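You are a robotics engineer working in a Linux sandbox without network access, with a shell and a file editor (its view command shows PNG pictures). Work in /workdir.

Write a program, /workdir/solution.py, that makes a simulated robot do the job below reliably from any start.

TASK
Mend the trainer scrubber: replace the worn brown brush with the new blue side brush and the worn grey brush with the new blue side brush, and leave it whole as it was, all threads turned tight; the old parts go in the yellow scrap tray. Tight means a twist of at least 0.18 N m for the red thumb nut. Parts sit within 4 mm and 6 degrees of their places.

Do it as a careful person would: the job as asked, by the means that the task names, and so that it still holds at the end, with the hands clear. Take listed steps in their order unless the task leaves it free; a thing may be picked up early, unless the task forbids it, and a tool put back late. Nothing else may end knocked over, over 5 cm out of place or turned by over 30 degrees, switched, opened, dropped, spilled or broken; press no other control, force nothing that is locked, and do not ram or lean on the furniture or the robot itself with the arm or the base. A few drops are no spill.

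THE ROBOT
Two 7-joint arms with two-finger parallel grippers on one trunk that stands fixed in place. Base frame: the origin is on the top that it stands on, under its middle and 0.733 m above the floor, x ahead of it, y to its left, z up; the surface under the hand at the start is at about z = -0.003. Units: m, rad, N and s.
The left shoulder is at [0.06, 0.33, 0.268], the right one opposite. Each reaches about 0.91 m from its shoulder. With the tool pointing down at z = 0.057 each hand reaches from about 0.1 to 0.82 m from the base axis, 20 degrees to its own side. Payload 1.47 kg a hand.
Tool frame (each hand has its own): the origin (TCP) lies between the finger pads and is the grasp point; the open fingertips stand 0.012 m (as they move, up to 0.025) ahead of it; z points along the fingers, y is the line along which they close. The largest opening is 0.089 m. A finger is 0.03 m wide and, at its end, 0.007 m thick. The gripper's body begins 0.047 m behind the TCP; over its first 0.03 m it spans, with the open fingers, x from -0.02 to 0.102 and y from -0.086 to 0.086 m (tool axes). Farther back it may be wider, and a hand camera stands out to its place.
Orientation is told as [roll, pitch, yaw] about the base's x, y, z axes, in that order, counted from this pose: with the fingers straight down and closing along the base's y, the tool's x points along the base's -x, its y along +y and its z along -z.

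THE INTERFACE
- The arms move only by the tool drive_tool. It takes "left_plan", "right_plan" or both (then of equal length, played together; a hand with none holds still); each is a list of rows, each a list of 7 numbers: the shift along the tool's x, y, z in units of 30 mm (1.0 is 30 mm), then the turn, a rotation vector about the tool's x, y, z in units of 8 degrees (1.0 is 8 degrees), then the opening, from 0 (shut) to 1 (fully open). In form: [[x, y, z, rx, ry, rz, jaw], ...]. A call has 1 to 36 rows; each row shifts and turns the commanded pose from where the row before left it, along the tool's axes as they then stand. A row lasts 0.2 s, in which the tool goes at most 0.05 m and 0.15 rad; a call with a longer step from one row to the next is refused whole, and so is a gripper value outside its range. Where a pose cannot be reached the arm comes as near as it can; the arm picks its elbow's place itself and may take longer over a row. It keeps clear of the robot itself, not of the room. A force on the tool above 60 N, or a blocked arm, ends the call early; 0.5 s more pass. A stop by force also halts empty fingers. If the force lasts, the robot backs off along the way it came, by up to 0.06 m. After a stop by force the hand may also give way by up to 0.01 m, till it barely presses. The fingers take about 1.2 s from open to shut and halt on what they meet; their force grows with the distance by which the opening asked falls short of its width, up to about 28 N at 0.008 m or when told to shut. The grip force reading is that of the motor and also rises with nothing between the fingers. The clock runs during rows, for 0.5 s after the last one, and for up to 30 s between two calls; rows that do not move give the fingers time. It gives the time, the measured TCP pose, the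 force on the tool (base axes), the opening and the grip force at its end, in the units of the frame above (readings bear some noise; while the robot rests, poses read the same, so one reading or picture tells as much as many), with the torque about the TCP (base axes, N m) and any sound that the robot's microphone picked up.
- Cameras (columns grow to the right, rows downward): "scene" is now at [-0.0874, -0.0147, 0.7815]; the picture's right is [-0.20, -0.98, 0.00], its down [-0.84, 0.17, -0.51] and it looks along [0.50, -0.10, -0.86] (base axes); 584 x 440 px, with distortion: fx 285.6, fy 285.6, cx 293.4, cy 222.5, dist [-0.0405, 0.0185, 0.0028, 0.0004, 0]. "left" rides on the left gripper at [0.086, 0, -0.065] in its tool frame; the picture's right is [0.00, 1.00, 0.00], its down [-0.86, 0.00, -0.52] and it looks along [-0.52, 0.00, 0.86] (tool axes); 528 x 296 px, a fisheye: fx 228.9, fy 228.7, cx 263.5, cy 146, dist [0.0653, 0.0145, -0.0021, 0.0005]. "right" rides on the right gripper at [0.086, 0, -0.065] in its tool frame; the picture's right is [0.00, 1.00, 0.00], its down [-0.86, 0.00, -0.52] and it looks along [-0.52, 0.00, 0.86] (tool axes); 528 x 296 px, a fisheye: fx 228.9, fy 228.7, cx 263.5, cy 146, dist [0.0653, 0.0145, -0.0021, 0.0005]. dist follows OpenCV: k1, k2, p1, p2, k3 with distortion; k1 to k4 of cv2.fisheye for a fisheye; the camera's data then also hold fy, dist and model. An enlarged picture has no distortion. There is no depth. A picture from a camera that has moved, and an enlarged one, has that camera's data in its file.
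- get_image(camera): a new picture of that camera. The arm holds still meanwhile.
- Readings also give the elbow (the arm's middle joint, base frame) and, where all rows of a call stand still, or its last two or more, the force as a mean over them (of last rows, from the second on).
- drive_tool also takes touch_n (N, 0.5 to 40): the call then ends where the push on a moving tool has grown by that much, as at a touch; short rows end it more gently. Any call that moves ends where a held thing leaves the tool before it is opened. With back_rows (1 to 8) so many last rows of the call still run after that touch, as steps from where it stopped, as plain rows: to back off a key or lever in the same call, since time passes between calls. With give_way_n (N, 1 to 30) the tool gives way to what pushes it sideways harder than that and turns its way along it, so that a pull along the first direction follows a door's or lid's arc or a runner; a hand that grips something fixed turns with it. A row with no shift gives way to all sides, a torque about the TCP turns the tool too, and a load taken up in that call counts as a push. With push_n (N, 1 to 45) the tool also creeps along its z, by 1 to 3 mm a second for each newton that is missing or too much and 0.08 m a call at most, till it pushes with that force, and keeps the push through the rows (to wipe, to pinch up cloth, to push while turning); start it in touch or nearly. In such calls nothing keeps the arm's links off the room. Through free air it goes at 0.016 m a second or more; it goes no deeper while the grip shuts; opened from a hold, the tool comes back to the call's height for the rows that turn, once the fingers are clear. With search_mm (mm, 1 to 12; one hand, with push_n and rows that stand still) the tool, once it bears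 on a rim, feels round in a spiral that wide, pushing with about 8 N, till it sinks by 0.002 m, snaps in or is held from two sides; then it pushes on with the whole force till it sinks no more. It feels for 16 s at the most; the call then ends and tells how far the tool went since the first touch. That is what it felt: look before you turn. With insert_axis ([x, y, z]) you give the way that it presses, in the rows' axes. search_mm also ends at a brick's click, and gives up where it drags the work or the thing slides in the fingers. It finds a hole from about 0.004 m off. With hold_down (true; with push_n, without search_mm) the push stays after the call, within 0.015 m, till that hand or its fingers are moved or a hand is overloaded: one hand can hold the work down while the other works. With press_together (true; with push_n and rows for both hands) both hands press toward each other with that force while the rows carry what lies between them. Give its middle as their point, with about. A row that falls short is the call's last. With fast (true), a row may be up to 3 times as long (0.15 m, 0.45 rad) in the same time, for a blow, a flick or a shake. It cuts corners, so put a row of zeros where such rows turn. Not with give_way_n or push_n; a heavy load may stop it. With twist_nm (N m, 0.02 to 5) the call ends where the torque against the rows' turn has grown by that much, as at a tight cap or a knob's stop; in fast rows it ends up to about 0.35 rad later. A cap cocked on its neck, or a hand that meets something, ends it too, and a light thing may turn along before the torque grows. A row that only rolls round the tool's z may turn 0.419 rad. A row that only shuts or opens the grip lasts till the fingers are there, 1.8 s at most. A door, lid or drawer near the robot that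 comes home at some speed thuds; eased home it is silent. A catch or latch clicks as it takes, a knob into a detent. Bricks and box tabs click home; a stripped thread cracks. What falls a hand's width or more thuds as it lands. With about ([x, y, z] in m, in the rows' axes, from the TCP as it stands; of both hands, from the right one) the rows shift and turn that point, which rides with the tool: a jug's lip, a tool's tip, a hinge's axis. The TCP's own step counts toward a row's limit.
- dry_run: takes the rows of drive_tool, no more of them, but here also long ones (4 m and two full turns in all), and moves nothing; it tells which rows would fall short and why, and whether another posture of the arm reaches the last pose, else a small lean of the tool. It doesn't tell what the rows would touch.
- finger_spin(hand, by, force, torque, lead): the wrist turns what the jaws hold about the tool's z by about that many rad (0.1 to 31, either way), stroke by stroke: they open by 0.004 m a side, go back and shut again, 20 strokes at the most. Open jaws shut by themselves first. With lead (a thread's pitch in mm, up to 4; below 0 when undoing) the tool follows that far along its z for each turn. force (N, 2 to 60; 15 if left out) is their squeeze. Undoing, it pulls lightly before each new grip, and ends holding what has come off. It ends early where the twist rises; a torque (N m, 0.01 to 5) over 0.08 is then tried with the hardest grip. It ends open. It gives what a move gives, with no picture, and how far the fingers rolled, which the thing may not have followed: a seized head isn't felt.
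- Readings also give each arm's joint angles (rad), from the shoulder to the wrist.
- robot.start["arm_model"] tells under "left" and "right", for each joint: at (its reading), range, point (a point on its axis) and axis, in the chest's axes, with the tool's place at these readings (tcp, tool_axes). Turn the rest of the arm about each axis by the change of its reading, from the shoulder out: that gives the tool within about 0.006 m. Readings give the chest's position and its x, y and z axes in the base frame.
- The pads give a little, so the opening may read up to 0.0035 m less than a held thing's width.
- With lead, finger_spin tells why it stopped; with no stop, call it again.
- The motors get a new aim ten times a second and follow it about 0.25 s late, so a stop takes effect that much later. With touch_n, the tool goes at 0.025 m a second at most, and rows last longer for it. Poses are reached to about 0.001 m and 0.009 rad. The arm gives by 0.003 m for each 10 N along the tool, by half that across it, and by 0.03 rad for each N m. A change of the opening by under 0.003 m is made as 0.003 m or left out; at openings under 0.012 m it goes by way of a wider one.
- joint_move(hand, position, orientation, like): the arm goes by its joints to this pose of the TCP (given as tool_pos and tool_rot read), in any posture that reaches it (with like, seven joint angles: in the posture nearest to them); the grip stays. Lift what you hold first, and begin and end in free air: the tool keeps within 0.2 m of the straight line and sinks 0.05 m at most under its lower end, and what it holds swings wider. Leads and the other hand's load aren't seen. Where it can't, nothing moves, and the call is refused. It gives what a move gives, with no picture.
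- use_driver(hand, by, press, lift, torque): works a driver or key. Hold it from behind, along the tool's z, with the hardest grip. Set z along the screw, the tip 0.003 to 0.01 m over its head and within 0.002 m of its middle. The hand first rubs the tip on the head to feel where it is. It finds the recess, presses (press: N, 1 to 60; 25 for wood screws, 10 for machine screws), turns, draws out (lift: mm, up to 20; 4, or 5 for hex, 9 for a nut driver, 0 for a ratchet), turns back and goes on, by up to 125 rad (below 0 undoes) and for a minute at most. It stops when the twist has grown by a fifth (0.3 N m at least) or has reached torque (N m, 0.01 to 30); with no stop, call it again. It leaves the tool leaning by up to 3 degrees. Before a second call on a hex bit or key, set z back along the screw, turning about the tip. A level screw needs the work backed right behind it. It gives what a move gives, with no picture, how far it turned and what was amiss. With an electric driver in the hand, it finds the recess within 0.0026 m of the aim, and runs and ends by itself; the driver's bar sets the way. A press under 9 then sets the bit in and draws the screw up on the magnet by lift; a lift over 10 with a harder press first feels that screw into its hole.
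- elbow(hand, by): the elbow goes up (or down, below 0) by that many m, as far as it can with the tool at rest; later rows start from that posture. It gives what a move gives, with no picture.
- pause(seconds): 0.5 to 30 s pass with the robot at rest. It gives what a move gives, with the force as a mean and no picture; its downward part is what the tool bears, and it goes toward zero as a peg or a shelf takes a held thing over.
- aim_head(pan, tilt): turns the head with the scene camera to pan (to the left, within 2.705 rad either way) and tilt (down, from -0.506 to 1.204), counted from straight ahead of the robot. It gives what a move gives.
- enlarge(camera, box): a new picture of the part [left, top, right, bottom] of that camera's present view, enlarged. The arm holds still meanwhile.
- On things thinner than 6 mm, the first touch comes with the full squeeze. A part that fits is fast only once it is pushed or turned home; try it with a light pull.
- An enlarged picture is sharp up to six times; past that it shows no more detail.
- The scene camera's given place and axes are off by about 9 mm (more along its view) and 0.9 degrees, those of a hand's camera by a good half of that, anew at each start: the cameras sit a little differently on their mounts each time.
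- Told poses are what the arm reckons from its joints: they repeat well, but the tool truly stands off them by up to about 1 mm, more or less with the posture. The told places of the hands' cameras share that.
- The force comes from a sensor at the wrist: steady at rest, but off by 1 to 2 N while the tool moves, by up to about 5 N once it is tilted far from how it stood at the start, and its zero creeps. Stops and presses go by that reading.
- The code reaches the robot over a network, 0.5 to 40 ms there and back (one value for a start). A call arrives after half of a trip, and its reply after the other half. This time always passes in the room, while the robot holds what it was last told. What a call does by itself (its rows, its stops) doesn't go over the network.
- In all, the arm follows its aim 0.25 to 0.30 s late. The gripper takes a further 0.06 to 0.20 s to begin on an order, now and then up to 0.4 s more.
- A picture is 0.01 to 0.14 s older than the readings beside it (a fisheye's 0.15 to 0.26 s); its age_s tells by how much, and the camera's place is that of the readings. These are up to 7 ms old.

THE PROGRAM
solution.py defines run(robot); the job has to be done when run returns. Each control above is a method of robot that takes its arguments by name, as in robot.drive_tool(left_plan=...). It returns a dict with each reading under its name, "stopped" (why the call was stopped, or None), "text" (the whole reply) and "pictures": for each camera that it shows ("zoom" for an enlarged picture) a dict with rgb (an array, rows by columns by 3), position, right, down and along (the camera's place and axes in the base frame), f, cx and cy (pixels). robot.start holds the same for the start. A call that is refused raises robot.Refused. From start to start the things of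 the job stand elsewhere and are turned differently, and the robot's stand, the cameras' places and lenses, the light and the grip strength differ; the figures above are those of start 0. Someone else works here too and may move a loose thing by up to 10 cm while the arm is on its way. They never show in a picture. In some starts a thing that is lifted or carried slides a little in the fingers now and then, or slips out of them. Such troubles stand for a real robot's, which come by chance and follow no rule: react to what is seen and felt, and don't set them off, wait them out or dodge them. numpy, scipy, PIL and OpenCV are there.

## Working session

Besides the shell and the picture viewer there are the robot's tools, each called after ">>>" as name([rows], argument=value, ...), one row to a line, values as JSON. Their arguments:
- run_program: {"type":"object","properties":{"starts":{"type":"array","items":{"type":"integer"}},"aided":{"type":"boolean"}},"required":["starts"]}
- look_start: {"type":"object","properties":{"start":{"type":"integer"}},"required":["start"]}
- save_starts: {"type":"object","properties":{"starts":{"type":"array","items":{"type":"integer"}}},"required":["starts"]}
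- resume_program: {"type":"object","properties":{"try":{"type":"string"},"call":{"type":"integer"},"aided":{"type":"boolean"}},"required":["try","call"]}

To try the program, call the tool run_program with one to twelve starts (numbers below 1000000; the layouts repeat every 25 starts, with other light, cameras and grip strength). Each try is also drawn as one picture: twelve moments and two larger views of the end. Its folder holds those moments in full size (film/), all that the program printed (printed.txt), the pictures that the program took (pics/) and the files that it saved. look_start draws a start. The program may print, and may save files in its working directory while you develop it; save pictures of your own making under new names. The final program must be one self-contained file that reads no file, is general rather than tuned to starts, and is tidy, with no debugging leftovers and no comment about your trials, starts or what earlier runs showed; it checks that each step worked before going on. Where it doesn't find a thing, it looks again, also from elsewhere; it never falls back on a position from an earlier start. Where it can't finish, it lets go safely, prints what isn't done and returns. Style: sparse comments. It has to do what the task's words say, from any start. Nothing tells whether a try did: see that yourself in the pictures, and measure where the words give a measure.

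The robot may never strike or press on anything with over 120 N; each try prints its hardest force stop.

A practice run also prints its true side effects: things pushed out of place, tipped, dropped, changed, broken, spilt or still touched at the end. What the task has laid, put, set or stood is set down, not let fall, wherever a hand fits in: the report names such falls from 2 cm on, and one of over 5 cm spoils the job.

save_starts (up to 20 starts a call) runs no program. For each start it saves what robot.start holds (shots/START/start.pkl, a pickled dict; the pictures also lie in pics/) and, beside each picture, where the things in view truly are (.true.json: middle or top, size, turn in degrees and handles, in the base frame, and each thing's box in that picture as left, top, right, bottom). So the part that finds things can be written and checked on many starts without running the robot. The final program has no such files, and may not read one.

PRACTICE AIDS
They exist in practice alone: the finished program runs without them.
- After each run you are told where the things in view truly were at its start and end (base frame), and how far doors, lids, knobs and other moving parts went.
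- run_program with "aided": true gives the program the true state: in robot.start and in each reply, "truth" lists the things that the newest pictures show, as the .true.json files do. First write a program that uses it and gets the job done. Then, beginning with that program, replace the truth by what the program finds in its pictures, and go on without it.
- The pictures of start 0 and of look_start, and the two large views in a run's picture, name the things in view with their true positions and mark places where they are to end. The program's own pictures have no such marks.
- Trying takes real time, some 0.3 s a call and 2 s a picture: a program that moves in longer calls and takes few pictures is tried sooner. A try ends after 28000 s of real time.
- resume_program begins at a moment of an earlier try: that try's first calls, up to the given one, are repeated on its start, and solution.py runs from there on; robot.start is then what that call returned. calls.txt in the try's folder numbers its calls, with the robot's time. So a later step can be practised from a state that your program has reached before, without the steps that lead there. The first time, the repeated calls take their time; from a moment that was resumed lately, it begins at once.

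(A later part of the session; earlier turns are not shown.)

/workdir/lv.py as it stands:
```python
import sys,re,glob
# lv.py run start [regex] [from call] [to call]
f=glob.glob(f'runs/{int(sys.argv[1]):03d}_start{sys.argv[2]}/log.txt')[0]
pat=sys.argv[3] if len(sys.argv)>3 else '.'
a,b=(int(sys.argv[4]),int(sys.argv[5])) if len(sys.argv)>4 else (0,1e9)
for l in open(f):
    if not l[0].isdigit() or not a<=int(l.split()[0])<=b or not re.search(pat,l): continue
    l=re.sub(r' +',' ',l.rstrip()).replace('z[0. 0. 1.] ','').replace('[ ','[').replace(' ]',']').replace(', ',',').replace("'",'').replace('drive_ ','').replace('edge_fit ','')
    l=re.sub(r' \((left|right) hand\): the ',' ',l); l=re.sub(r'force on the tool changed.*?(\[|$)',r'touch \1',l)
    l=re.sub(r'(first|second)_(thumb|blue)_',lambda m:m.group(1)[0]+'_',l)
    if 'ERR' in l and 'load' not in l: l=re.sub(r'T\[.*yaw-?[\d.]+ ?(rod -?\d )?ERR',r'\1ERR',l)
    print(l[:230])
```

```bash
cd /workdir; cat src/60_lookout.py
```

```text
# ---------------------------------------------------------------- finding things

class Lookout(Planner):
    """Finds the parts and keeps track of them."""

    def __init__(self, link):
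        super().__init__(link)
        self.scene, self.overviews, self.inspector = Camera(link, "scene"), [], None
        self.base, self.tray = Thing("base", "scrubber"), Thing("tray", "scrap tray")
        self.bar = Thing("bar", "tie bar", rod=1)
        self.rods = {rod: Thing("rod", "rod", rod=rod) for rod in (-1, 1)}
        self.nuts = [Thing("nut", "first thumb nut", rod=-1), Thing("nut", "second thumb nut", rod=1)]
        self.worn = [Thing("worn", "worn brown brush", rod=-1), Thing("worn", "worn grey brush", rod=1)]
        self.new = [Thing("new", "first blue brush"), Thing("new", "second blue brush")]
        self.things = [self.base, self.tray, self.bar, *self.rods.values(), *self.nuts, *self.worn, *self.new]

    def seat(self, thing, rod):
        """The part's pose when it sits in its place on that rod."""
        foot = {"nut": SEAT_Z, "bar": SHOULDER_Z, "rod": 0}.get(thing.kind, PLATE[2])
        return self.base.T @ pose([0 if thing is self.bar else rod * ROD_X, 0, foot + thing.height / 2])

    def set_base(self, T):
        self.base.T, self.table = T, T[2, 3] - BOARD[2]
        for thing in self.things:
            if thing.rod:
                thing.T = self.seat(thing, thing.rod)

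    def level(self, point):
        """The height of the table, the board or the scrubber's base under the point."""
        height = self.table
        for T, size in (self.board.T, BOARD), (self.base.T, PLATE), (self.base.T, MAT * [1, 1, 0.5]):
            height = np.where(np.all(np.abs(apply(inv(T), point)[..., :2]) < size[:2] / 2, -1), T[2, 3] + size[2], height)
        return height

    def masked(self, view, thing=None):
        """Hides the arms in the picture, and whatever else might be taken for that part."""
        rivals = {"nut": ["nut"], "new": ["new"], "worn": ["worn", "new"], "tray": ["worn"]}.get(thing and thing.kind, [])
        for arm in self.arms:
            view.hide(arm.distance)
            if arm.load:
                arm.load[0].T = arm.pose @ arm.load[1]
        for other in self.things:
            if other.kind in rivals and other is not thing and other.T is not None and other.lost_at is None:
                view.hide(other.distance)
        if thing in self.worn:
            view.hide(lambda points: box_distance(points, self.base.T, MAT) - 0.003)
        return view

    def gaze(self, point):
        d = point - self.scene.expect().eye
        self.link("aim_head", pan=float(np.clip(np.arctan2(d[1], max(d[0], 0.05)), -1.5, 1.5)),
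                  tilt=float(np.clip(np.arctan2(-d[2], norm(d[:2])), 0, 1.2)))
        return self.masked(self.scene.wide())

    def head_sweep(self):
        for arm in self.arms:
            self.park(arm)
        return [self.gaze(rot_z(pan) @ [0.4, 0, 0]) for pan in (0.9, -0.9, 0)]

    def fly_over(self):
        """Pictures from both hands at three places high over the table."""
        def move_both(goals):
            ways = [line(arm.aim, goal, 0.04) for arm, goal in zip(self.arms, goals)]
            rows = np.arange(max(map(len, ways)))
            plans = {f"{arm.name}_plan": arm.rows(way[np.minimum(rows, len(way) - 1)])
                     for arm, way in zip(self.arms, ways)}
            if self.link("drive_tool", **plans)["stopped"]:
                raise Trouble("the arms were stopped while looking round")
            for arm, goal in zip(self.arms, goals):
                arm.aim = goal

        turns = [rot([0, 0.22, 0]) @ rot_z(0.2 * arm.side) @ DOWN for arm in self.arms]
        move_both([pose([*arm.aim[:2, 3], 0.47], R) for arm, R in zip(self.arms, turns)])
        shots = []
        for x, y in (0.34, 0.17), (0.29, 0.245), (0.25, 0.17):
            move_both([pose([x, y * arm.side, 0.53], R) for arm, R in zip(self.arms, turns)])
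            shots.append([self.masked(arm.camera.wide()) for arm in self.arms])
        return dict(zip(self.arms, zip(*shots)))

    def map_clutter(self, points):
        """Keeps those points that belong to no known thing as things to stay clear of."""
        self.clutter = None
        points = solid(points[(points[:, 2] > self.table + 0.045) & (self.distance(points) > 0.04)])
        self.clutter = cKDTree(points) if len(points) else None

    def survey(self):
        shots = self.fly_over()
        points = np.vstack([stereo_points(views) for views in shots.values()])
        self.overviews = [view for views in shots.values() for view in views]
        self.map_clutter(points)
        if not (self.find_scrubber(self.overviews + [self.scene.expect()]) or self.find_scrubber(self.head_sweep())):
            raise Trouble("the scrubber was not found")
        self.map_clutter(points)
        for arm in self.arms:
            self.choose_rest(arm)
            self.park(arm)
        for arm in self.arms:
            self.calibrate(arm)
            for view in shots[arm]:
                view.T = view.told @ arm.camera.mount
        self.inspect(arm)
        self.set_base(shifted(self.base.T, UP * (self.feel(arm, self.bar.T @ pose(UP * BAR[2] / 2)) - self.bar.top[2])))
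        self.tell_ends(self.inspect(arm))
        self.park(arm)
        self.calibrate_scene()
        for thing in (self.tray, *self.new):
            self.search(thing, self.overviews)
        self.map_clutter(points)

    def find_scrubber(self, views):
        found = [scrubber_sighting(view, self.table + BOARD[2]) for view in views]
        likely, T = max(found, key=lambda option: option[0])
        if likely > 0.3:
            if self.base.T is not None and T[:3, 0] @ self.base.T[:3, 0] < 0:
                T = T @ pose(R=rot_z(np.pi))
            self.set_base(T)
        return likely > 0.3

    def choose_rest(self, arm):
        """An idle hand waits over the strip that the work is laid out on, away from the walls."""
        def aside(point):
            return abs(apply(inv(self.base.T), point)[1])

        headings = -arm.side * np.linspace(0, 0.6, 7)
        limit = max(aside(arm.kin.shoulder) + 0.06, 0.32)
        arm.rest_heading = min(headings, key=lambda h: max(aside(arm.kin.shoulder + rot_z(h) @ [0.37, 0, 0]), limit))

    def sight_nut(self, camera, near):
        """A close picture of the standing nut near that point, and where its middle seems to be."""
        view = camera.zoom(near, 0.04)
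        guesses = [near] + [T[:3, 3] for _, T in sightings(view, "nut", near[2] - NUT_H / 2)]
        fits = [standing_fit(view, nut_edges, pose(guess)) for guess in guesses if norm(guess - near) < 0.05]
        T, score = max(fits, key=lambda fit: fit[1])
        if score < 0.35:
            raise Trouble("a thumb nut was not where it was expected")
        return view, T[:3, 3]

    def calibrate(self, arm):
        """Feels how high the nearer nut stands, and learns from pictures of it how the hand's camera sits."""
        nut = min(self.nuts, key=lambda nut: abs(norm((nut.at - arm.kin.shoulder)[:2]) - 0.42))
        arm.jaw = SPAN
        self.travel(arm, arm.above(nut.at + UP * 0.12, -1.6))
        found = sightings(arm.camera.wide(), "nut", nut.at[2] - NUT_H / 2, nut.at)
        centre = min((T[:3, 3] for _, T in found), key=lambda p: norm(p - nut.at), default=nut.at)
        sights = []
        for wrist, *offset in ((-1.6, 0, 0, 0.055), (1.54, 0, 0, 0.055), (1.2, 0.05, 0.08, 0.075),
                               (0, 0.02, 0, 0.16), (-0.8, 0.03, -0.08, 0.075)):
            options = arm.above(centre, wrist + np.array([0, 0.6, -0.6] if offset[0] else [0])) @ pose(-np.array(offset))
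            self.travel(arm, options[np.argmax(np.minimum(self.merit(arm, options, SPAN), 0.7))])
            sights.append(self.sight_nut(arm.camera, centre))
        centre = (sights[0][1] + sights[1][1]) / 2
        centre[2] = self.feel(arm, pose(centre + UP * NUT_H / 2)) - NUT_H / 2
        centre += arm.camera.calibrate([(*sight, centre) for sight in sights], 0.02)
        self.set_base(shifted(self.base.T, centre - nut.at))

    def feel(self, arm, top):
        """Touches the top with the fingertips; gives its height."""
        arm.jaw = 0.014
        options = top @ pose(UP * (tip_ahead(arm.jaw) + 0.018), rot_z([0, np.pi]) @ DOWN)
        self.travel(arm, options[np.argmin(np.abs(arm.kin.inverse(options)[0][:, 6]))], 0.001)
        if not arm.shift(-UP * 0.04, 0.0016, touch_n=3.5):
            raise Trouble("the hand touched nothing where it should")
        self.link.settle()
        height = arm.pose[2, 3] - tip_ahead(arm.width)
        arm.shift(UP * 0.04)
        return height

    def calibrate_scene(self):
        view, sights = self.gaze(self.base.at), []
        for nut in self.nuts:
            with contextlib.suppress(Trouble):
                sights.append((*self.sight_nut(self.scene, nut.at), nut.at))
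        self.scene.calibrate(sights, 0)
        view.T = view.told @ self.scene.mount
        self.overviews.append(view)
        under = shifted(self.base.T, -UP * BOARD[2]) @ pose(R=rot_z(np.linspace(-0.1, 0.1, 11)))
        self.board.T = edge_search(view, lambda eye: slab_edges(eye, BOARD), under, 0.04, 0.002)

    def tell_ends(self, view):
        """Turns the base's axes so that the brown brush is on the first rod."""
        def brownness(brush):
            bristles = np.vstack([ring(0.02, z, 24) for z in (0, 0.015, 0.03)])
            bristles = bristles[bristles[:, 1] * np.sign(apply(inv(brush.T), view.eye)[1]) > 0.016]
            r, _, b = sample(view.rgb, view.project(apply(brush.T, bristles))).mean(0)
            return r / b

        if brownness(self.worn[0]) < brownness(self.worn[1]):
            self.set_base(self.base.T @ pose(R=rot_z(np.pi)))

    def scrubber_edges(self, eye):
        plate = slab_edges(eye)
        edges = [plate[plate[:, 1] * eye[1] > 0]]
        for thing in self.things:
            covered = {"rod": any(nut.rod == thing.rod for nut in self.nuts), "new": self.bar.rod, "worn": self.bar.rod}
            if thing.rod and not covered.get(thing.kind):
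                offset = apply(inv(self.base.T), self.seat(thing, thing.rod)[:3, 3])
                edges.append(EDGES[thing.kind](eye - offset) + np.r_[offset, 0, 0, 0])
        return np.vstack(edges)

    def inspect(self, arm):
        """Measures where the scrubber stands now."""
        for _ in range(3):
            options = np.array([self.base.T @ pose([x, 0, STUD_Z], rot_z(yaw) @ DOWN) @ pose([-0.02, 0, -0.085])
                                for x in (0, -0.04, 0.04) for yaw in (-1.57, 1.57, -1.1, 1.1, -2.0, 2.0)])
            arm.jaw = SPAN
            self.travel(arm, options[np.argmax(self.merit(arm, options, SPAN) - 0.02 * (np.arange(len(options)) // 2))])
            view = arm.camera.zoom(self.base.at + UP * 0.06, 0.14)
            turned = self.base.T @ pose(R=rot_z(np.linspace(-0.1, 0.1, 15)))
            T = edge_search(view, self.scrubber_edges, turned, 0.02, 0.001)
            T, score = edge_fit(view, self.scrubber_edges, T, [0.01, 0.01, 0, 0, 0, 0.05])
            if score > 0.3:
                self.set_base(T)
                self.refine_base(arm)
                self.inspector = arm
                return view
            self.find_scrubber(self.head_sweep())
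        raise Trouble("the scrubber was not made out")

    def refine_base(self, arm):
        """Goes by the studs, or by the nuts that hide them."""
        with contextlib.suppress(Trouble):
            ends = []
            for rod in self.rods:
                nut = next((nut for nut in self.nuts if nut.rod == rod), None)
                ends.append(self.sight_nut(arm.camera, nut.at)[1] if nut else self.sight_stud(arm, rod))
            d, centre = ends[1] - ends[0], np.mean(ends, 0)
            if abs(norm(d[:2]) - 2 * ROD_X) < 0.002:
                self.set_base(pose([*centre[:2], self.base.at[2]], rot_z(np.arctan2(d[1], d[0]))))

    def sight_stud(self, arm, rod):
        view = arm.camera.zoom(self.rods[rod].top, 0.03)
        T = edge_search(view, stud_edges, [self.rods[rod].T], 0.0025, 0.0003)
        T, score = edge_fit(view, stud_edges, T, [0.002, 0.002, 0, 0, 0, 0], 0.0006)
        if score < 0.35:
            raise Trouble("a stud was not where it was expected")
        return T[:3, 3]

    def look_at(self, point, distance):
        """Brings the hand that gets there best to where its camera sees the point."""
        options = []
        for arm, lean in itertools.product(self.arms, (0, 0.3, 0.6, 0.9)):
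            outward = rot(rot_z(arm.heading(point)) @ [0, -lean, 0])
            wrists = np.linspace(-2.4, 2.4, 7)
            poses = pose(point, outward @ arm.above(point, wrists)[:, :3, :3]) @ pose([0, 0, -distance])
            merit = self.merit(arm, poses, SPAN)
            worth = merit - 0.4 * lean - 0.02 * np.abs(wrists) - 0.2 * norm(arm.pose[:3, 3] - point)
            options += [(w, arm, T) for w, T in zip(worth[merit > 0], poses[merit > 0])]
        if not options:
            raise Trouble("no hand gets near enough to look")
        _, arm, T = max(options, key=lambda option: option[0])
        arm.jaw = SPAN
        self.travel(arm, T, 0.005)
        return arm

    def is_another(self, thing, point):
        alike = self.new + self.worn if thing.is_brush else self.nuts if thing in self.nuts else []
        return any(t is not thing and t.T is not None and norm(t.at - point) < 1.3 * t.radius for t in alike)

    def suspects(self, thing, views):
        """Where the pictures agree that such a part may be, the likeliest place first."""
        found = [s for view in views for s in sightings(view, thing.kind, self.table + 0.006 * (thing is not self.tray))]
        found = [(1 / (1 + (misfit / 0.002) ** 2), T) for misfit, T in found if not self.is_another(thing, T[:3, 3])]
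        while found:
            T = max(found, key=lambda s: s[0] + sum(w for w, T in found if norm(T[:3, 3] - s[1][:3, 3]) < 0.02))[1]
            found = [s for s in found if norm(s[1][:3, 3] - T[:3, 3]) > 0.05]
            yield T

    def search(self, thing, views=()):
        """Looks closely wherever the part may be, until it is found."""
        def guesses():
            if thing.lost_at is not None:
                yield shifted(last, (thing.lost_at - last[:3, 3]) * [1, 1, 0])
            if last is not None:
                yield last
            if thing.kind in COLOUR:
                yield from itertools.islice(self.suspects(thing, views), 3)
                yield from itertools.islice(self.suspects(thing, self.head_sweep()), 3)
            for x, y in (-0.25, 0), (0.25, 0), (0, -0.18), (0, 0.12), (-0.3, -0.2), (0.3, -0.2):
                yield self.base.T @ pose([x, y, 0.02])

        last = thing.T
        for guess in guesses():
            thing.T = last
            with contextlib.suppress(Trouble):
                spot = np.r_[guess[:2, 3], self.table + 0.04]
                near_scrubber = self.base.distance(spot) < 0.1
                arm = self.look_at(spot, 0.22 if near_scrubber or thing.kind in ("bar", "tray") else 0.17)
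                thing.T = guess
                if self.measure(arm, thing):
                    thing.lost_at = None
                    return
        thing.T = last
        raise Trouble(f"the {thing.name} was not found")

    def measure(self, arm, thing):
        """Updates the part's pose from the hand's camera; tells whether it was seen."""
        if thing is self.tray:
            return self.measure_tray(arm)
        for T in self.candidates(arm, thing):
            T = self.close_fit(arm, thing, T) if T[2, 2] > 0.9 else self.lying_fit(arm, thing, T)
            if T is not None and not self.is_another(thing, T[:3, 3]):
                thing.T, thing.rod = T, self.rod_through(thing, T)
                return True
        return False

    def rod_through(self, thing, T):
        for rod in self.rods:
            off = inv(self.seat(thing, rod)) @ T
            in_line = abs(off[0, 0] if thing is self.bar else off[2, 2]) > 0.99 and norm(off[:2, 3]) < 0.004
            if in_line and T[2, 3] - thing.height / 2 < self.base.at[2] + STUD_Z - 0.002:
                return rod
        return 0

    def candidates(self, arm, thing):
        """Rough poses for the part, the likeliest first."""
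        T = thing.T
        if thing.upright:
            yield T
        view = self.masked(arm.camera.wide(), thing)
        if thing is self.bar:
            for level in self.table + np.array([BOARD[2], 0.002]):
                poses = pose([*T[:2, 3], level + thing.height / 2], rot_z(np.arange(0, np.pi, 0.035)))
                yield edge_search(view, bar_edges, poses, 0.12, 0.003)
            return
        level = T[2, 3] - thing.height / 2 if self.rod_through(thing, T) else self.level(thing.at)
        found = [T for _, T in sightings(view, thing.kind, level, thing.at) if not self.is_another(thing, T[:3, 3])]
        yield from sorted(found, key=lambda T: norm(T[:3, 3] - thing.at))[:3]

    def close_fit(self, arm, thing, T):
        view = arm.camera.zoom(apply(T, UP * thing.height / 2), 0.115 if thing is self.bar else 0.04)
        T, score = standing_fit(view, EDGES[thing.kind], T)
        return T if score > 0.42 else None

    def lying_fit(self, arm, thing, T):
        view = self.masked(arm.camera.zoom(T[:3, 3], thing.height / 2 + 0.035), thing)
        found = sightings(view, thing.kind, self.level(T[:3, 3]), T[:3, 3])
        if not found or found[0][0] > 0.004 or found[0][1][2, 2] > 0.9:
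            return None
        T = found[0][1]
        if thing.kind == "nut":
            return T
        ends, scores = T @ pose(R=rot([[0, 0, 0], [np.pi, 0, 0]])) @ pose(UP * 0.002), []
        for end in ends:
            along = end @ pose(np.outer(np.linspace(-0.006, 0.006, 13), UP))
            hub = edge_search(view, lying_edges, along, [0, 0.004], 0.0008)
            scores.append(edge_fit(view, lying_edges, hub, [0.002, 0.002, 0.002, 0.02, 0.02, 0])[1])
        return ends[np.argmax(scores)]

    def measure_tray(self, arm):
        view, level = self.masked(arm.camera.wide(), self.tray), self.table + TRAY[2] / 2
        hulls = [h for h in blobs(view, "yellow", 60) if norm(view.on_level(middle(h), level) - self.tray.at) < 0.22]
        if not hulls:
            return False
        hull, R = np.vstack(hulls), self.tray.T[:3, :3]
        guesses = [pose([*self.tray.at[:2], level], R), *pose(view.on_level(middle(hull), level), rot_z([0, -0.6, 0.6]) @ R)]
        fits = [outline_fit(view, hull, BODY["tray"], guess, [0.03, 0.03, 0, 0.3]) for guess in guesses]
        T, misfit = fits[np.argmin([misfit for _, misfit in fits] - np.array([0.001, 0, 0, 0]))]
        if misfit < 0.012:
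            self.tray.T = T
        return misfit < 0.012

    def measure_load(self, arm):
        """Looks how the part sits in the fingers now."""
        thing, held = arm.load
        self.check_grip(arm, thing)
        shape, T, is_bar, view = EDGES[thing.kind], arm.pose @ held, thing is self.bar, arm.camera.expect()
        if T[2, 2] < 0.9 or not view.shows(view.project(apply(T, UP * thing.height / 2))):
            return False
        view = arm.camera.wide() if is_bar else arm.camera.zoom(apply(T, UP * (thing.height / 2 - 0.006)), 0.038)
        pitches = rot(np.outer([0, -0.04, 0.04, -0.08, 0.08] if is_bar else [0], arm.pose[:3, 1]))
        poses = [pose(T[:3, 3] - UP * slid, R @ T[:3, :3])
                 for slid in np.arange(-0.0015, min(thing.height, 0.028), 0.0015) for R in pitches]
        freedom = np.array([0.001, 0.001, 0.001, 0.004, 0.03 if thing.kind != "nut" else 0.015, 0.005 * is_bar])
        stayed = edge_fit(view, shape, T, freedom, 0.0007)
        slid = edge_fit(view, shape, edge_search(view, shape, poses, [0.01, 0.001], 0.0007), freedom * [9, 1, 9, 1, 1, 1])
        T, score = slid if slid[1] > stayed[1] + 0.05 else stayed
        if score > 0.3:
            arm.load = thing, inv(arm.pose) @ T
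        return score > 0.3

    def check_grip(self, arm, thing):
        if not -0.0045 < arm.width - 2 * thing.radius < 0.003:
            raise Trouble(f"the {thing.name} is not in the fingers as it should be")
```

```bash
cd /workdir; cat src/40_colour.py src/45_edges.py; cat util.py wl.py; cat exp/dbg.py
```

```text
def tint(view, colour):
    """How strongly each pixel has that colour; 1 is just enough."""
    r, g, b = cv2.split(cv2.GaussianBlur(view.rgb, (0, 0), 0.8).astype(np.float32) * view.gain.astype(np.float32))
    total = r + g + b + 25
    if colour == "red":
        return np.minimum(r - 2 * g + b, 2 * (r - b)) / total / 0.12
    if colour == "blue":
        return np.minimum(b - r, 2 * (b - g)) / total / 0.14
    if colour == "bristly":
        grey = np.log(total + 35)
        grain = cv2.blur(np.abs(grey - cv2.medianBlur(grey, 5)), (3, 3))
        return cv2.medianBlur(np.uint8(np.minimum(grain * 2000, 255)), 9 if view.model else 13) / 40
    if colour == "green":
        return np.minimum(g - r, 3 * (g - b)) / total / 0.05
    return np.minimum(np.minimum(r, g) - b, 3 * g - 1.6 * r) / total / 0.115


def blobs(view, colour, least=12, gap=3):
    """The convex outlines of the patches of that colour, the largest first."""
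    score = tint(view, colour)
    mask = (score > 1).astype(np.uint8)
    if colour == "red" and view.model is None:
        kernel = np.ones((5, 5), np.uint8)
        # The bar mirrors the nut, more faintly.
        strongest = cv2.dilate(cv2.blur(score, (9, 9)), np.ones((81, 81), np.uint8))
        inside = mask & (score > np.minimum(0.7 * strongest, 3))
        seeds = 2 * cv2.erode(inside, kernel) + cv2.erode((score < 0.7).astype(np.uint8), kernel)
        mask = (cv2.watershed(view.rgb, seeds.astype(np.int32)) == 2).astype(np.uint8)
    mask &= ~view.hidden
    kernel = cv2.getStructuringElement(cv2.MORPH_ELLIPSE, (int(gap) | 1,) * 2)
    if colour == "blue":
        mask = cv2.morphologyEx(mask, cv2.MORPH_CLOSE, kernel)
    if colour == "bristly":
        mask = cv2.morphologyEx(cv2.morphologyEx(mask, cv2.MORPH_CLOSE, kernel[::3, ::3]), cv2.MORPH_OPEN, kernel)
    contours = cv2.findContours(mask, cv2.RETR_EXTERNAL, cv2.CHAIN_APPROX_NONE)[0]
    contours = sorted((c for c in contours if cv2.contourArea(c) >= least), key=cv2.contourArea, reverse=True)
    return [cv2.convexHull(c)[:, 0].astype(float) for c in contours]


COMPASS = ring(1, 0, 36)[:, :2]


def extent(pixels):
    return (pixels @ COMPASS.T).max(0)


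def middle(hull):
    return (hull.min(0) + hull.max(0)) / 2


def outline_gaps(view, hull, points):
    """By how many pixels the seen outline stands out beyond that of the model, all round."""
    pixels = view.project(points)
    gaps = extent(hull) + 0.5 - extent(pixels)
    return np.where(view.shows(pixels[(pixels @ COMPASS.T).argmax(0)]), gaps, np.maximum(gaps, 0.05 * gaps))


def outline_fit(view, hull, body, guess, freedom):
    """Fits the body's outline, shifting it and turning it about the vertical; gives pose and misfit."""
    scale = view.scale(guess[:3, 3])

    def moved(u):
        d = u * freedom
        return pose(guess[:3, 3] + d[:3], rot_z(d[3]) @ guess[:3, :3])

    def gaps(u):
        return outline_gaps(view, hull, apply(moved(u), body)) / scale

    def misfit(u):
        gap = gaps(u) / (0.001 + 1 / scale)
        # Something in front may hide a piece of the outline.
        return np.r_[gap / (1 + gap ** 2) ** np.where(gap < 0, 0.35, 0.15), u]

    u = least_squares(misfit, np.zeros(4), max_nfev=25, ftol=1e-3).x
    return moved(u), np.sqrt(np.mean(gaps(u) ** 2))


COLOUR = {"nut": "red", "new": "blue", "worn": "bristly", "tray": "yellow"}
BODY = {"nut": np.vstack([ring(0.0157, z) for z in (-0.008, 0.008)]),
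        "new": np.vstack([ring(BRUSH_R - 0.001, z) for z in (-0.04, 0.04)]),
        "worn": np.vstack([ring(WORN_R - 0.001, z) for z in (-0.04, 0.04)]),
        "tray": np.vstack([rounded_rect(TRAY, 0.012, z) for z in (-0.02, 0.02)])}


def sightings(view, kind, level, near=None):
    """(misfit, pose) for each patch that might be such a part, standing or lying on that level."""
    body, found = BODY[kind], []
    half = body.max(0)
    stances = [(half[2], R) for R in rot_z([0, 0.8, 1.6, 2.4] if kind == "tray" else [0])]
    if kind != "tray":
        stances += [(half[0], R @ rot([0, -np.pi / 2, 0])) for R in rot_z([0, 1, 2])]
    for hull in blobs(view, COLOUR[kind], gap=3 if near is None else min(0.01 * view.scale(near), 21))[:16]:
        spot = view.on_level(middle(hull), level + half.min())
        size = np.sqrt(cv2.contourArea(hull.astype(np.float32))) / view.scale(spot) / norm(half)
        if 0.7 < size < 2.6 and norm(spot) < 1.15 and (near is None or norm(spot - near) < 0.3):
            fits = [outline_fit(view, hull, body, pose(view.on_level(middle(hull), level + z), R),
                                [0.1, 0.1, 0.03 if kind == "nut" else 0.002, 3]) for z, R in stances]
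            T, misfit = min(fits, key=lambda fit: fit[1] * (1 - 0.3 * fit[0][2, 2]))
            found.append((misfit + 0.003 * (not view.shows(hull).all()), T))
    return sorted(found, key=lambda sighting: sighting[0])


def scrubber_sighting(view, level):
    """The likeliest pair of red nuts over a green plate: how likely, and the plate's pose."""
    nuts, green, best = [], tint(view, "green"), (0, None)
    for hull in blobs(view, "red")[:30]:
        spot = view.on_level(middle(hull), level + SEAT_Z + NUT_H / 2)
        if 0.02 < np.sqrt(cv2.contourArea(hull.astype(np.float32))) / view.scale(spot) < 0.04 and norm(spot) < 1.1:
            nuts.append(spot)
    corners = np.array(list(itertools.product((-0.095, -0.07, 0.07, 0.095), (-0.048, 0.048), [PLATE[2]])))
    for a, b in itertools.combinations(nuts, 2):
        T = pose((a + b) / 2 * [1, 1, 0] + UP * level, rot_z(np.arctan2(*(b - a)[1::-1])))
        likely = np.mean(sample(green, view.project(apply(T, corners))) > 1)
        likely *= np.exp(-((norm(b - a) - 2 * ROD_X) / 0.02) ** 2)
        best = max(best, (likely, T), key=lambda option: option[0])
    return best


# Edges of the parts, as rows of a point and its tangent, for an eye given in the part's axes.

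def circle_edge(radius, z, n=36, x=0.0):
    points = ring(radius, z, n)
    return np.c_[points + [x, 0, 0], np.cross(UP, points) / radius]


def straight_edge(a, b, n):
    return np.c_[np.linspace(a, b, n), np.tile(unit(np.subtract(b, a)), (n, 1))]


def flank_edges(eye, radius, low, high, n):
    spread = np.arccos(min(radius / max(norm(eye[:2]), 1e-6), 1))
    feet = rot_z(np.arctan2(eye[1], eye[0]) + np.array([-spread, spread])) @ [radius, 0, 0]
    return np.vstack([straight_edge(p + UP * low, p + UP * high, n * (spread > 1)) for p in feet])


def nut_edges(eye):
    foot = circle_edge(0.0158, -0.0079, 48)
    return np.vstack([circle_edge(0.0156, 0.0081, 48), circle_edge(0.0045, NUT_H / 2, 24),
                      flank_edges(eye, NUT_R, -0.007, 0.007, 5), foot[foot[:, :2] @ eye[:2] > NUT_R ** 2]])


def rim_edge(eye, radius, z, chamfer, n):
    """The chamfered top of a cylinder; seen aslant, the far side shows one edge and the near side two."""
    outer, inner = circle_edge(radius, z - chamfer, n), circle_edge(radius - chamfer, z, n)
    facing = np.sum((eye - outer[:, :3]) * (unit(outer[:, :3] * [1, 1, 0]) + UP), 1) > 0
    return np.vstack([outer[facing], inner[~facing | np.roll(~facing, n // 2)]])


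def stud_edges(eye):
    tip = STUD_Z / 2
    return np.vstack([circle_edge(0.0028, tip, 24), flank_edges(eye, 0.004, tip - 0.0125, tip - 0.0025, 10)])


def hub_edges(eye):
    top = BRUSH_H / 2
    return np.vstack([rim_edge(eye, HUB_R, top, 0.001, 48), circle_edge(BORE_R, top, 32),
                      flank_edges(eye, HUB_R, top - 0.009, top - 0.002, 8)])


def side_edges(eye, radius, end, length):
    """The bare end of a brush that lies on its side."""
    way = np.sign(end)
    rim = circle_edge(radius, end - 0.0007 * way, 48)
    return np.vstack([rim[(rim[:, :2] @ eye[:2] > radius ** 2) != (eye[2] * way > end * way)],
                      flank_edges(eye, radius, end - length * way, end - 0.0015 * way, 8)])


def lying_edges(eye):
    return np.vstack([side_edges(eye, HUB_R, BRUSH_H / 2, 0.009), side_edges(eye, FOOT_R, -BRUSH_H / 2, 0.004)])


def bar_edges(eye):
    x, y, z = BAR / 2 - [0.0002, 0.0002, 0.0004]
    edges = []
    for s in (-1, 1):
        edges += [straight_edge([0.01 - x, s * y, z], [x - 0.01, s * y, z], 24),
                  straight_edge([s * x, -0.005, z], [s * x, 0.005, z], 8), circle_edge(HOLE_R, z, 20, s * ROD_X)]
    return np.vstack(edges)


def slab_edges(eye, size=PLATE):
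    """The outline of a flat box, from its underside."""
    edges = []
    for axis, s in itertools.product((0, 1), (-1, 1)):
        out, along = s * np.eye(3)[axis], np.eye(3)[1 - axis] * (size[1 - axis] / 2 - 0.015)
        centre = out * size[axis] / 2 + UP * (0.001 if eye @ out > size[axis] / 2 else size[2] - 0.001)
        edges.append(straight_edge(centre - along, centre + along, 30))
    return np.vstack(edges)


EDGES = {"nut": nut_edges, "bar": bar_edges, "new": hub_edges, "worn": hub_edges, "rod": stud_edges}


def edge_field(view, blur):
    """The contrast at each pixel, as a vector at twice the angle of the edge's normal."""
    image = cv2.GaussianBlur(np.log(view.rgb.astype(np.float32) + 20), (0, 0), blur)
    gx, gy = (cv2.Sobel(image, cv2.CV_32F, *d) * blur / 3 for d in ((1, 0), (0, 1)))
    field = np.stack([(gx * gx - gy * gy).mean(2), (2 * gx * gy).mean(2)], -1)
    return field / np.sqrt(norm(field) + 1e-9)[..., None]


def roughness(view, patches):
    """The strongest contrast within each patch of points; 1 where the picture does not show it all."""
    pixels = view.project(patches)
    contrast = cv2.dilate(norm(edge_field(view, 1.0)), np.ones((3, 3)))
    return np.where(view.shows(pixels), sample(contrast, pixels), 1).max(-1)


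def in_picture(view, edges, T):
    """Pixels, normals and doubled normals of the edges."""
    pixels = view.project(apply(T, edges[:, :3]))
    x, y = np.moveaxis(unit(view.project(apply(T, edges[:, :3] + 1e-4 * edges[:, 3:])) - pixels), -1, 0)
    return pixels, np.stack([y, -x], -1), np.stack([y * y - x * x, -2 * x * y], -1)


def edge_score(field, pixels, doubled):
    found = sample(field, pixels)
    return (np.sum(found * doubled, -1) / (norm(found) + 0.07)).mean(-1)


def edge_search(view, shape, poses, reach, grain):
    """The best match among the poses, each slid in its own plane."""
    field = edge_field(view, max(0.8, 0.6 * grain * view.scale(poses[0][:3, 3])))
    steps = [np.arange(-(r // grain), r // grain + 1) * grain for r in np.broadcast_to(reach, 2)]
    slides = np.stack(np.meshgrid(*steps, 0), -1).reshape(-1, 3)
    best = (-1, poses[0])
    for T in poses:
        edges, moves = shape(apply(inv(T), view.eye)), slides @ T[:3, :3].T
        scores = edge_score(field, view.project(apply(T, edges[:, :3]) + moves[:, None]), in_picture(view, edges, T)[2])
        if scores.max() > best[0]:
            best = scores.max(), shifted(T, moves[scores.argmax()])
    return best[1]


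def edge_fit(view, shape, guess, freedom, window=0.0015):
    """Pulls the part's edges onto those of the picture; gives the pose and how well they agree."""
    scale, freedom = view.scale(guess[:3, 3]), np.asarray(freedom)
    field, u = edge_field(view, max(0.8, 0.00015 * scale)), np.zeros(6)
    for width in np.maximum(np.geomspace(window, 0.0006, 4) * scale, 2):
        T = nudged(guess, u * freedom)
        edges = shape(apply(inv(T), view.eye))
        pixels, normals, doubled = in_picture(view, edges, T)
        offsets = np.linspace(-width, width, 41)
        profile = np.sum(sample(field, pixels[:, None] + offsets[:, None] * normals[:, None]) * doubled[:, None], -1)
        peaks = (profile[:, 1:-1] > np.maximum(profile[:, :-2], 0)) & (profile[:, 1:-1] >= profile[:, 2:])
        strength = peaks * (profile / (np.abs(profile) + 0.15) * np.exp(-0.7 * (offsets / width) ** 2))[:, 1:-1]
        target = pixels + offsets[1:-1][strength.argmax(1), None] * normals
        weight = strength.max(1) * view.shows(target) * np.sqrt(40 / len(edges))

        def misfit(u):
            gap = np.sum((view.project(apply(nudged(guess, u * freedom), edges[:, :3])) - target) * normals, 1)
            return np.r_[weight * gap / (1 + (4 * gap / width) ** 2) ** 0.35 / max(0.0002 * scale, 0.5), u]

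        u = least_squares(misfit, u, max_nfev=15).x
    T = nudged(guess, u * freedom)
    return T, edge_score(field, *in_picture(view, edges, T)[::2])


def standing_fit(view, shape, T):
    """Finds the upright part within a centimetre of that pose."""
    is_bar, tilt = shape is bar_edges, 0.02 * (shape is hub_edges)
    if is_bar:
        T = edge_search(view, shape, T @ pose(R=rot_z(np.linspace(-0.06, 0.06, 9))), 0.008, 0.0008)
    else:
        sight = apply(T, shape(UP)[0, 2] * UP) - view.eye
        depths = np.outer([0, -0.004, 0.004, -0.008, 0.008], sight / sight[2])
        T = edge_search(view, shape, shifted(T, depths), 0.01, 0.0006)
    return edge_fit(view, shape, T, [0.01, 0.01, 0.01, tilt, tilt, 0.03 * is_bar])


import json,glob,pickle,time,os,sys
def load_src(g,upto='99'):
    exec(compile(''.join(open(f).read() for f in sorted(glob.glob('/workdir/src/*.py')) if os.path.basename(f)[:2]<=upto),'src','exec'),g)
    g['np'].set_printoptions(precision=4,suppress=True,linewidth=170)
def pic(f):
    import cv2,numpy as np
    d=json.load(open(f[:-4]+'.json')); d['rgb']=cv2.imread(f)[...,::-1].copy()
    return d
def truth(s):
    th={}
    for c in ['scene','left','right']:
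        for t in json.load(open(f'/workdir/shots/{s%25}/pics/000_{c}.true.json'))['things']:
            th[(t['name'],tuple(t.get('centre',t.get('top'))))]=t
    return list(th.values())
def draw(g,view,shape,T,im=None,col=(0,255,0)):
    import cv2,numpy as np
    im=view.rgb[...,::-1].copy() if im is None else im
    e=shape(g['apply'](g['inv'](T),view.eye)) if callable(shape) else shape
    for p in view.project(g['apply'](T,e[:,:3])): cv2.circle(im,tuple(np.round(np.clip(p,-1e4,1e4)*16).astype(int)),24,col,-1,cv2.LINE_AA,4)
    return im
def grid(ims,cols,out='pics/m.png',sc=1):
    import cv2,numpy as np
    ims=[cv2.resize(i,None,fx=sc,fy=sc,interpolation=cv2.INTER_AREA) for i in ims]
    H=max(i.shape[0] for i in ims);W=max(i.shape[1] for i in ims)
    M=np.zeros((-(-len(ims)//cols)*H,cols*W,3),np.uint8)
    for k,i in enumerate(ims): M[(k//cols)*H:(k//cols)*H+i.shape[0],(k%cols)*W:(k%cols)*W+i.shape[1]]=i
    cv2.imwrite(out,M)
def sub(f,a,b,n=1):
    f=glob.glob(f'/workdir/src/{f}*')[0] if f.isdigit() else f
    s=open(f).read(); assert a in s,(f,a); open(f,'w').write(s.replace(a,b,n))
def between(f,a,b,new):
    f=glob.glob(f'/workdir/src/{f}*')[0] if f.isdigit() else f
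    s=open(f).read(); i=s.index(a); j=s.index(b,i+1) if b else len(s); open(f,'w').write(s[:i]+new+s[j:])
from util import *
def world(g,run,start):
    import numpy as np
    w=pickle.load(open(glob.glob(f'/workdir/runs/{run:03d}_start{start}/world.pkl')[0],'rb'))
    class R: 
        start=w['start']; Refused=KeyError
    m=g['Mender'](g['Link'](R))
    for t,(T,rod) in zip(m.things,w['things']): t.T,t.rod=T,rod
    m.board.T,m.table=w['board'],w['table']
    m.clutter=None if w['clutter'] is None else g['cKDTree'](w['clutter'])
    for a,h,M in zip(m.arms,w['rest'],w['mounts']): a.rest_heading=h; a.camera.mount=M; put(g,a,m.parking(a))
    m.scene.mount=w['mounts'][2]
    for d in w['over']:
        v=g['View'].__new__(g['View']); v.hidden=np.zeros(d['rgb'].shape[:2],np.uint8); v.__dict__.update(d); m.overviews.append(v)
    return m
def put(g,a,T,width=None):
    s=a.link.state; s[a.name+'_tool_pos']=T[:3,3]; s[a.name+'_tool_rot']=g['Rotation'].from_matrix(T[:3,:3]@g['DOWN']).as_euler('xyz')
    s[a.name+'_joint angles']=a.kin.inverse(T[None])[0][0]; a.aim=T
    if width is not None: s[a.name+'_gripper_width']=width
import re, time, pickle, traceback, functools
np.set_printoptions(precision=4,suppress=True,linewidth=200)
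_f=open('log.txt','w'); _t0=time.time(); _G={'depth':0,'truth':{},'n':0,'link':None}
def log(*a):
    L=_G['link']
    print('%d %.0fs'%(_G['n'],L.state['clock'] if L else 0),' '*_G['depth']+' '.join(map(str,a)),file=_f,flush=True)
def _fmt(x):
    if isinstance(x,Thing): return x.name.replace(' ','_')
    if isinstance(x,(Arm,Camera)): return x.name
    if isinstance(x,np.ndarray):
        if x.shape==(4,4): return 'T%s z%s yaw%.1f'%(x[:3,3],x[:3,2].round(3),np.degrees(np.arctan2(x[1,0],x[0,0])))
        return str(x) if x.size<=7 else 'arr%s'%(x.shape,)
    if isinstance(x,(tuple,list)): return '('+', '.join(map(_fmt,x[:4]))+')'
    if isinstance(x,(float,np.floating)): return '%.4g'%x
    if isinstance(x,(int,str,bool,np.bool_,type(None))): return str(x)
    return getattr(x,'__name__',type(x).__name__)
_KIND={'trainer scrubber base':'base','silver tie bar':'bar','blue side brush':'new','red thumb nut':'nut','worn brown brush':'worn','worn grey brush':'worn','yellow scrap tray':'tray','scrubber work board':'board'}
def _err(kind,T):
    c=[t for t in _G['truth'] if _KIND.get(t['name'])==kind]
    if not c or T is None: return ''
    p=T[:3,3]+UP*{'base':STUD_Z/2,'board':0.006}.get(kind,0)
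    t=min(c,key=lambda t:norm(t['centre']-p))
    return 'ERR %s %s yaw %.1f tilt %s/%.1f'%(kind,((p-t['centre'])*1e3).round(1),np.degrees(wrap(np.arctan2(T[1,0],T[0,0])-np.radians(t['yaw']))),t.get('tilt'),np.degrees(angle_between(T[:3,2],UP)))
_call=Link.__call__
def _logged_call(self,control,**k):
    _G['link']=self; _G['n']+=1
    try: r=_call(self,control,**k)
    except Trouble as e: log('!! refused',e); raise
    if re.search('sound|thud|crack|click',r['text']): log('!! SOUND',[l for l in r['text'].split('\n') if re.search('sound|thud|crack|click',l)])
    if r.get('pictures') and 'truth' in r: _G['truth']=r['truth']
    opts={a:b for a,b in k.items() if 'plan' not in a}
    if (control=='drive_tool' and (opts or r['stopped'])) or control in('finger_spin','elbow','joint_move'):
        h=k.get('hand') or ('left' if 'left_plan' in k else 'right')
        extra=[l for l in r['text'].split('\n') if not l.startswith(('left','right','chest','head','clock','stopped','stops so'))]
        log('.',control[:6],h[0],opts,r[h+'_tool_pos'],'F',r[h+'_contact_force'],'T',r[h+'_ft_torque'],'w',r[h+'_gripper_width'],'j',r[h+'_joint angles'][2::4],re.sub(r'; the commanded.*','',r['stopped'] or '')[11:110],'rolled %s'%r['fingers rolled'] if 'fingers rolled' in r else extra or '')
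    return r
Link.__call__=_logged_call
def _trace(cls,name,after=None,enter=True):
    f=getattr(cls,name,None) if cls else globals().get(name)
    if f is None: return
    @functools.wraps(f)
    def g(*a,**k):
        args=' '.join(_fmt(x) for x in a[1:])
        if enter: log('>',name,args)
        _G['depth']+=1
        try: r=f(*a,**k)
        except Exception as e:
            _G['depth']-=1; log('!!',name,e if isinstance(e,Trouble) else 'EXC '+traceback.format_exc()[-600:]); raise
        _G['depth']-=1
        if r is not None or after: log('<',name,'' if enter else args.split(' ')[0],'=',_fmt(r),after(r,*a) if after else '')
        return r
    setattr(cls,name,g) if cls else globals().__setitem__(name,g)
_trace(None,'edge_fit',enter=False)
_trace(Camera,'calibrate',lambda r,c,*a:'mount %s %s'%(c.mount[:3,3]*1e3,np.degrees(rotvec(c.mount[:3,:3]))),False)
_trace(Planner,'travel')
_trace(Lookout,'measure_tray',enter=False)
for _n in 'calibrate feel look_at head_sweep search lying_fit'.split(): _trace(Lookout,_n)
for _n in 'find_scrubber inspect tell_ends'.split(): _trace(Lookout,_n,lambda r,s,*a:_fmt(s.base.T)+_err('base',s.base.T))
_trace(Lookout,'calibrate_scene',lambda r,s:_fmt(inv(s.base.T)@s.board.T))
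_trace(Lookout,'measure',lambda r,s,arm,t:'%s rod %d %s'%(_fmt(t.T),t.rod,_err(t.kind,t.T)))
_trace(Lookout,'measure_load',lambda r,s,arm:_fmt(arm.load[1])+_err(arm.load[0].kind,arm.pose@arm.load[1]))
def _dump(r,s):
    pickle.dump(dict(start={k:v for k,v in s.link.robot.start.items()},things=[(t.T,t.rod) for t in s.things],board=s.board.T,table=s.table,clutter=None if s.clutter is None else s.clutter.data,
      rest=[a.rest_heading for a in s.arms],mounts=[a.camera.mount for a in s.arms]+[s.scene.mount],over=[v.__dict__ for v in s.overviews]),open('world.pkl','wb'))
    return 'rt %.0f'%(time.time()-_t0)
_trace(Lookout,'survey',_dump)
if 'Mender' in globals():
    for _n,_v in list(vars(Mender).items())+list(vars(Handler).items()):
        if callable(_v) and not _n.startswith('__') and _n not in('clearing','reach_for','levelled','in_tray','regrip','tray_spots','free_spots','mend'): _trace(Mender,_n)
```

```bash
cd /workdir; python lv.py 18 43 . 196 225 | cut -c1-210 | grep -v edge_fit | head -70; ls runs/018_start43/pics | sed -n '1,400p' | grep -v json | tr '\n' ' ' | cut -c1-1500
```

```text
199 315s . l {twist_nm: 0.4} [0.5365,0.018,0.1758] F [0.4,0.0,0.0] T [0.02,0.06,-0.01] w 0.0319 j [-0.089,2.128]
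200 317s . l {touch_n: 3.5} [0.5364,0.0177,0.1829] F [0.3,0.1,0.0] T [-0.01,0.03,0.0] w 0.0319 j [-0.089,2.126]
200 317s > lift left
201 318s . l {touch_n: 10} [0.5365,0.0177,0.1943] F [0.3,0.0,0.0] T [0.01,0.04,-0.02] w 0.0319 j [-0.089,2.128]
201 318s > measure_load left
203 320s < nut_edges = (T[0.5364 0.018 0.1757] z[-0.002 0.001 1.] yaw-90.0,0.2874)
203 320s < nut_edges = (T[0.5363 0.0173 0.1734] z[-0.002 0.005 1.] yaw-90.0,0.5449)
203 320s < measure_load = True T[-0.0004 -0.0002 0.0206] z[0.005 0. -1.] yaw180.0ERR nut [0.3 -0.7 0.4] yaw 58.0 tilt 0/0.3
203 320s > set_aside left
203 320s > travel left T[0.1449 0.0199 0.0501] z[0.003 -0.005 -1.] yaw-60.3
204 324s !! SOUND [heard: thud]
204 324s . l {} [0.2584,0.0183,0.2229] F [0.5,0.1,0.3] T [0.02,0.07,0.0] w 0.0 j [0.129,0.672] row 16 held thing left the tool [heard: thud]
204 324s !! travel a part slipped out of the left hand
204 324s !! set_aside a part slipped out of the left hand
204 324s !! unscrew a part slipped out of the left hand
204 324s > recover
206 327s > back_out left
206 327s < back_out = True
206 327s > inspect left
206 327s > travel left T[0.4649 -0.0017 0.237] z[0. 0. -1.] yaw89.7
209 332s < scrubber_edges = (T[0.4649 0.0183 0.003] yaw-0.1,0.5507)
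210 332s < stud_edges = (T[0.393 0.0182 0.0775] yaw-0.1,0.4891)
211 332s < stud_edges = (T[0.5366 0.0182 0.0775] yaw-0.1,0.5668)
211 332s < inspect = View ERR base [-0.2 0.2 0.5] yaw 0.0 tilt 0/0.0
211 332s > search s_nut
211 332s > look_at [0.2581 0.0186 0.031] 0.22
211 332s > travel left T[0.2581 0.0186 0.251] z[0. 0. -1.] yaw-57.5 0.005
212 337s < look_at = left
212 337s > measure left s_nut
214 338s < nut_edges = (T[0.2656 0.0077 0.1543] yaw-0.3,0.04505)
215 338s > lying_fit left s_nut T[0.2905 0.0175 0.0923] z[0.708 -0.707 0.] yaw135.0
216 338s < measure = False rod 0 ERR nut [-6.9 -0.4 136.5] yaw 82.7 tilt 0/0.0
216 338s > look_at [0.537 0.0179 0.031] 0.22
216 338s > travel left T[0.537 0.0179 0.251] z[0. 0. -1.] yaw-33.2 0.005
217 341s < look_at = left
217 341s > measure left s_nut
219 342s < nut_edges = (T[0.5464 0.0131 0.1496] yaw-0.3,0.12)
220 342s < measure = False rod 0 ERR nut [249. -29.1 136.5] yaw -173.3 tilt 0/0.0
220 342s > head_sweep
220 342s > travel left T[0.4301 0.3299 0.4682] z[0. 0. -1.] yaw-0.0 0.005
000_left.png 000_right.png 000_scene.png 004_left.png 005_right.png 009_left.png 010_right.png 013_left.png 014_right.png 021_left.png 024_zoom.png 028_zoom.png 031_zoom.png 035_zoom.png 040_zoom.png 052_right.png 056_zoom.png 060_zoom.png 063_zoom.png 067_zoom.png 070_zoom.png 080_zoom.png 081_zoom.png 082_zoom.png 091_zoom.png 092_zoom.png 093_zoom.png 098_scene.png 099_zoom.png 100_zoom.png 103_right.png 108_zoom.png 112_zoom.png 113_left.png 114_zoom.png 118_zoom.png 122_zoom.png 172_zoom.png 177_zoom.png 182_zoom.png 188_zoom.png 191_zoom.png 194_zoom.png 236_zoom.png 243_zoom.png 244_zoom.png 245_zoom.png 248_zoom.png 249_left.png 250_zoom.png 254_zoom.png 255_left.png 259_scene.png 262_scene.png 265_scene.png 269_right.png 270_zoom.png 271_zoom.png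 272_zoom.png 277_zoom.png 278_zoom.png 279_zoom.png 283_zoom.png 291_right.png 294_right.png 300_right.png 305_zoom.png 309_zoom.png 310_zoom.png 311_zoom.png 316_zoom.png 324_zoom.png 328_right.png 329_zoom.png 334_zoom.png 339_zoom.png 344_zoom.png 345_zoom.png 347_zoom.png 350_zoom.png 357_zoom.png 360_zoom.png 361_zoom.png 368_zoom.png 372_zoom.png 377_zoom.png 380_zoom.png 381_zoom.png 382_zoom.png 386_zoom.png 393_zoom.png 396_left.png 397_zoom.png 403_zoom.png 408_zoom.png 412_zoom.png 413_zoom.png 414_zoom.png 417_zoom.png 423_zoom.png 427_zoom.png 428_zoom.png 433_zoom.png 438_zoom.png 441_zoom.png 442_zoom.png 443_zoom.png 447_zoom.png 455_left.png 458_zoom.png 459_left.png 466_left.png 471_zoom.png 475_zoom.png 47
```

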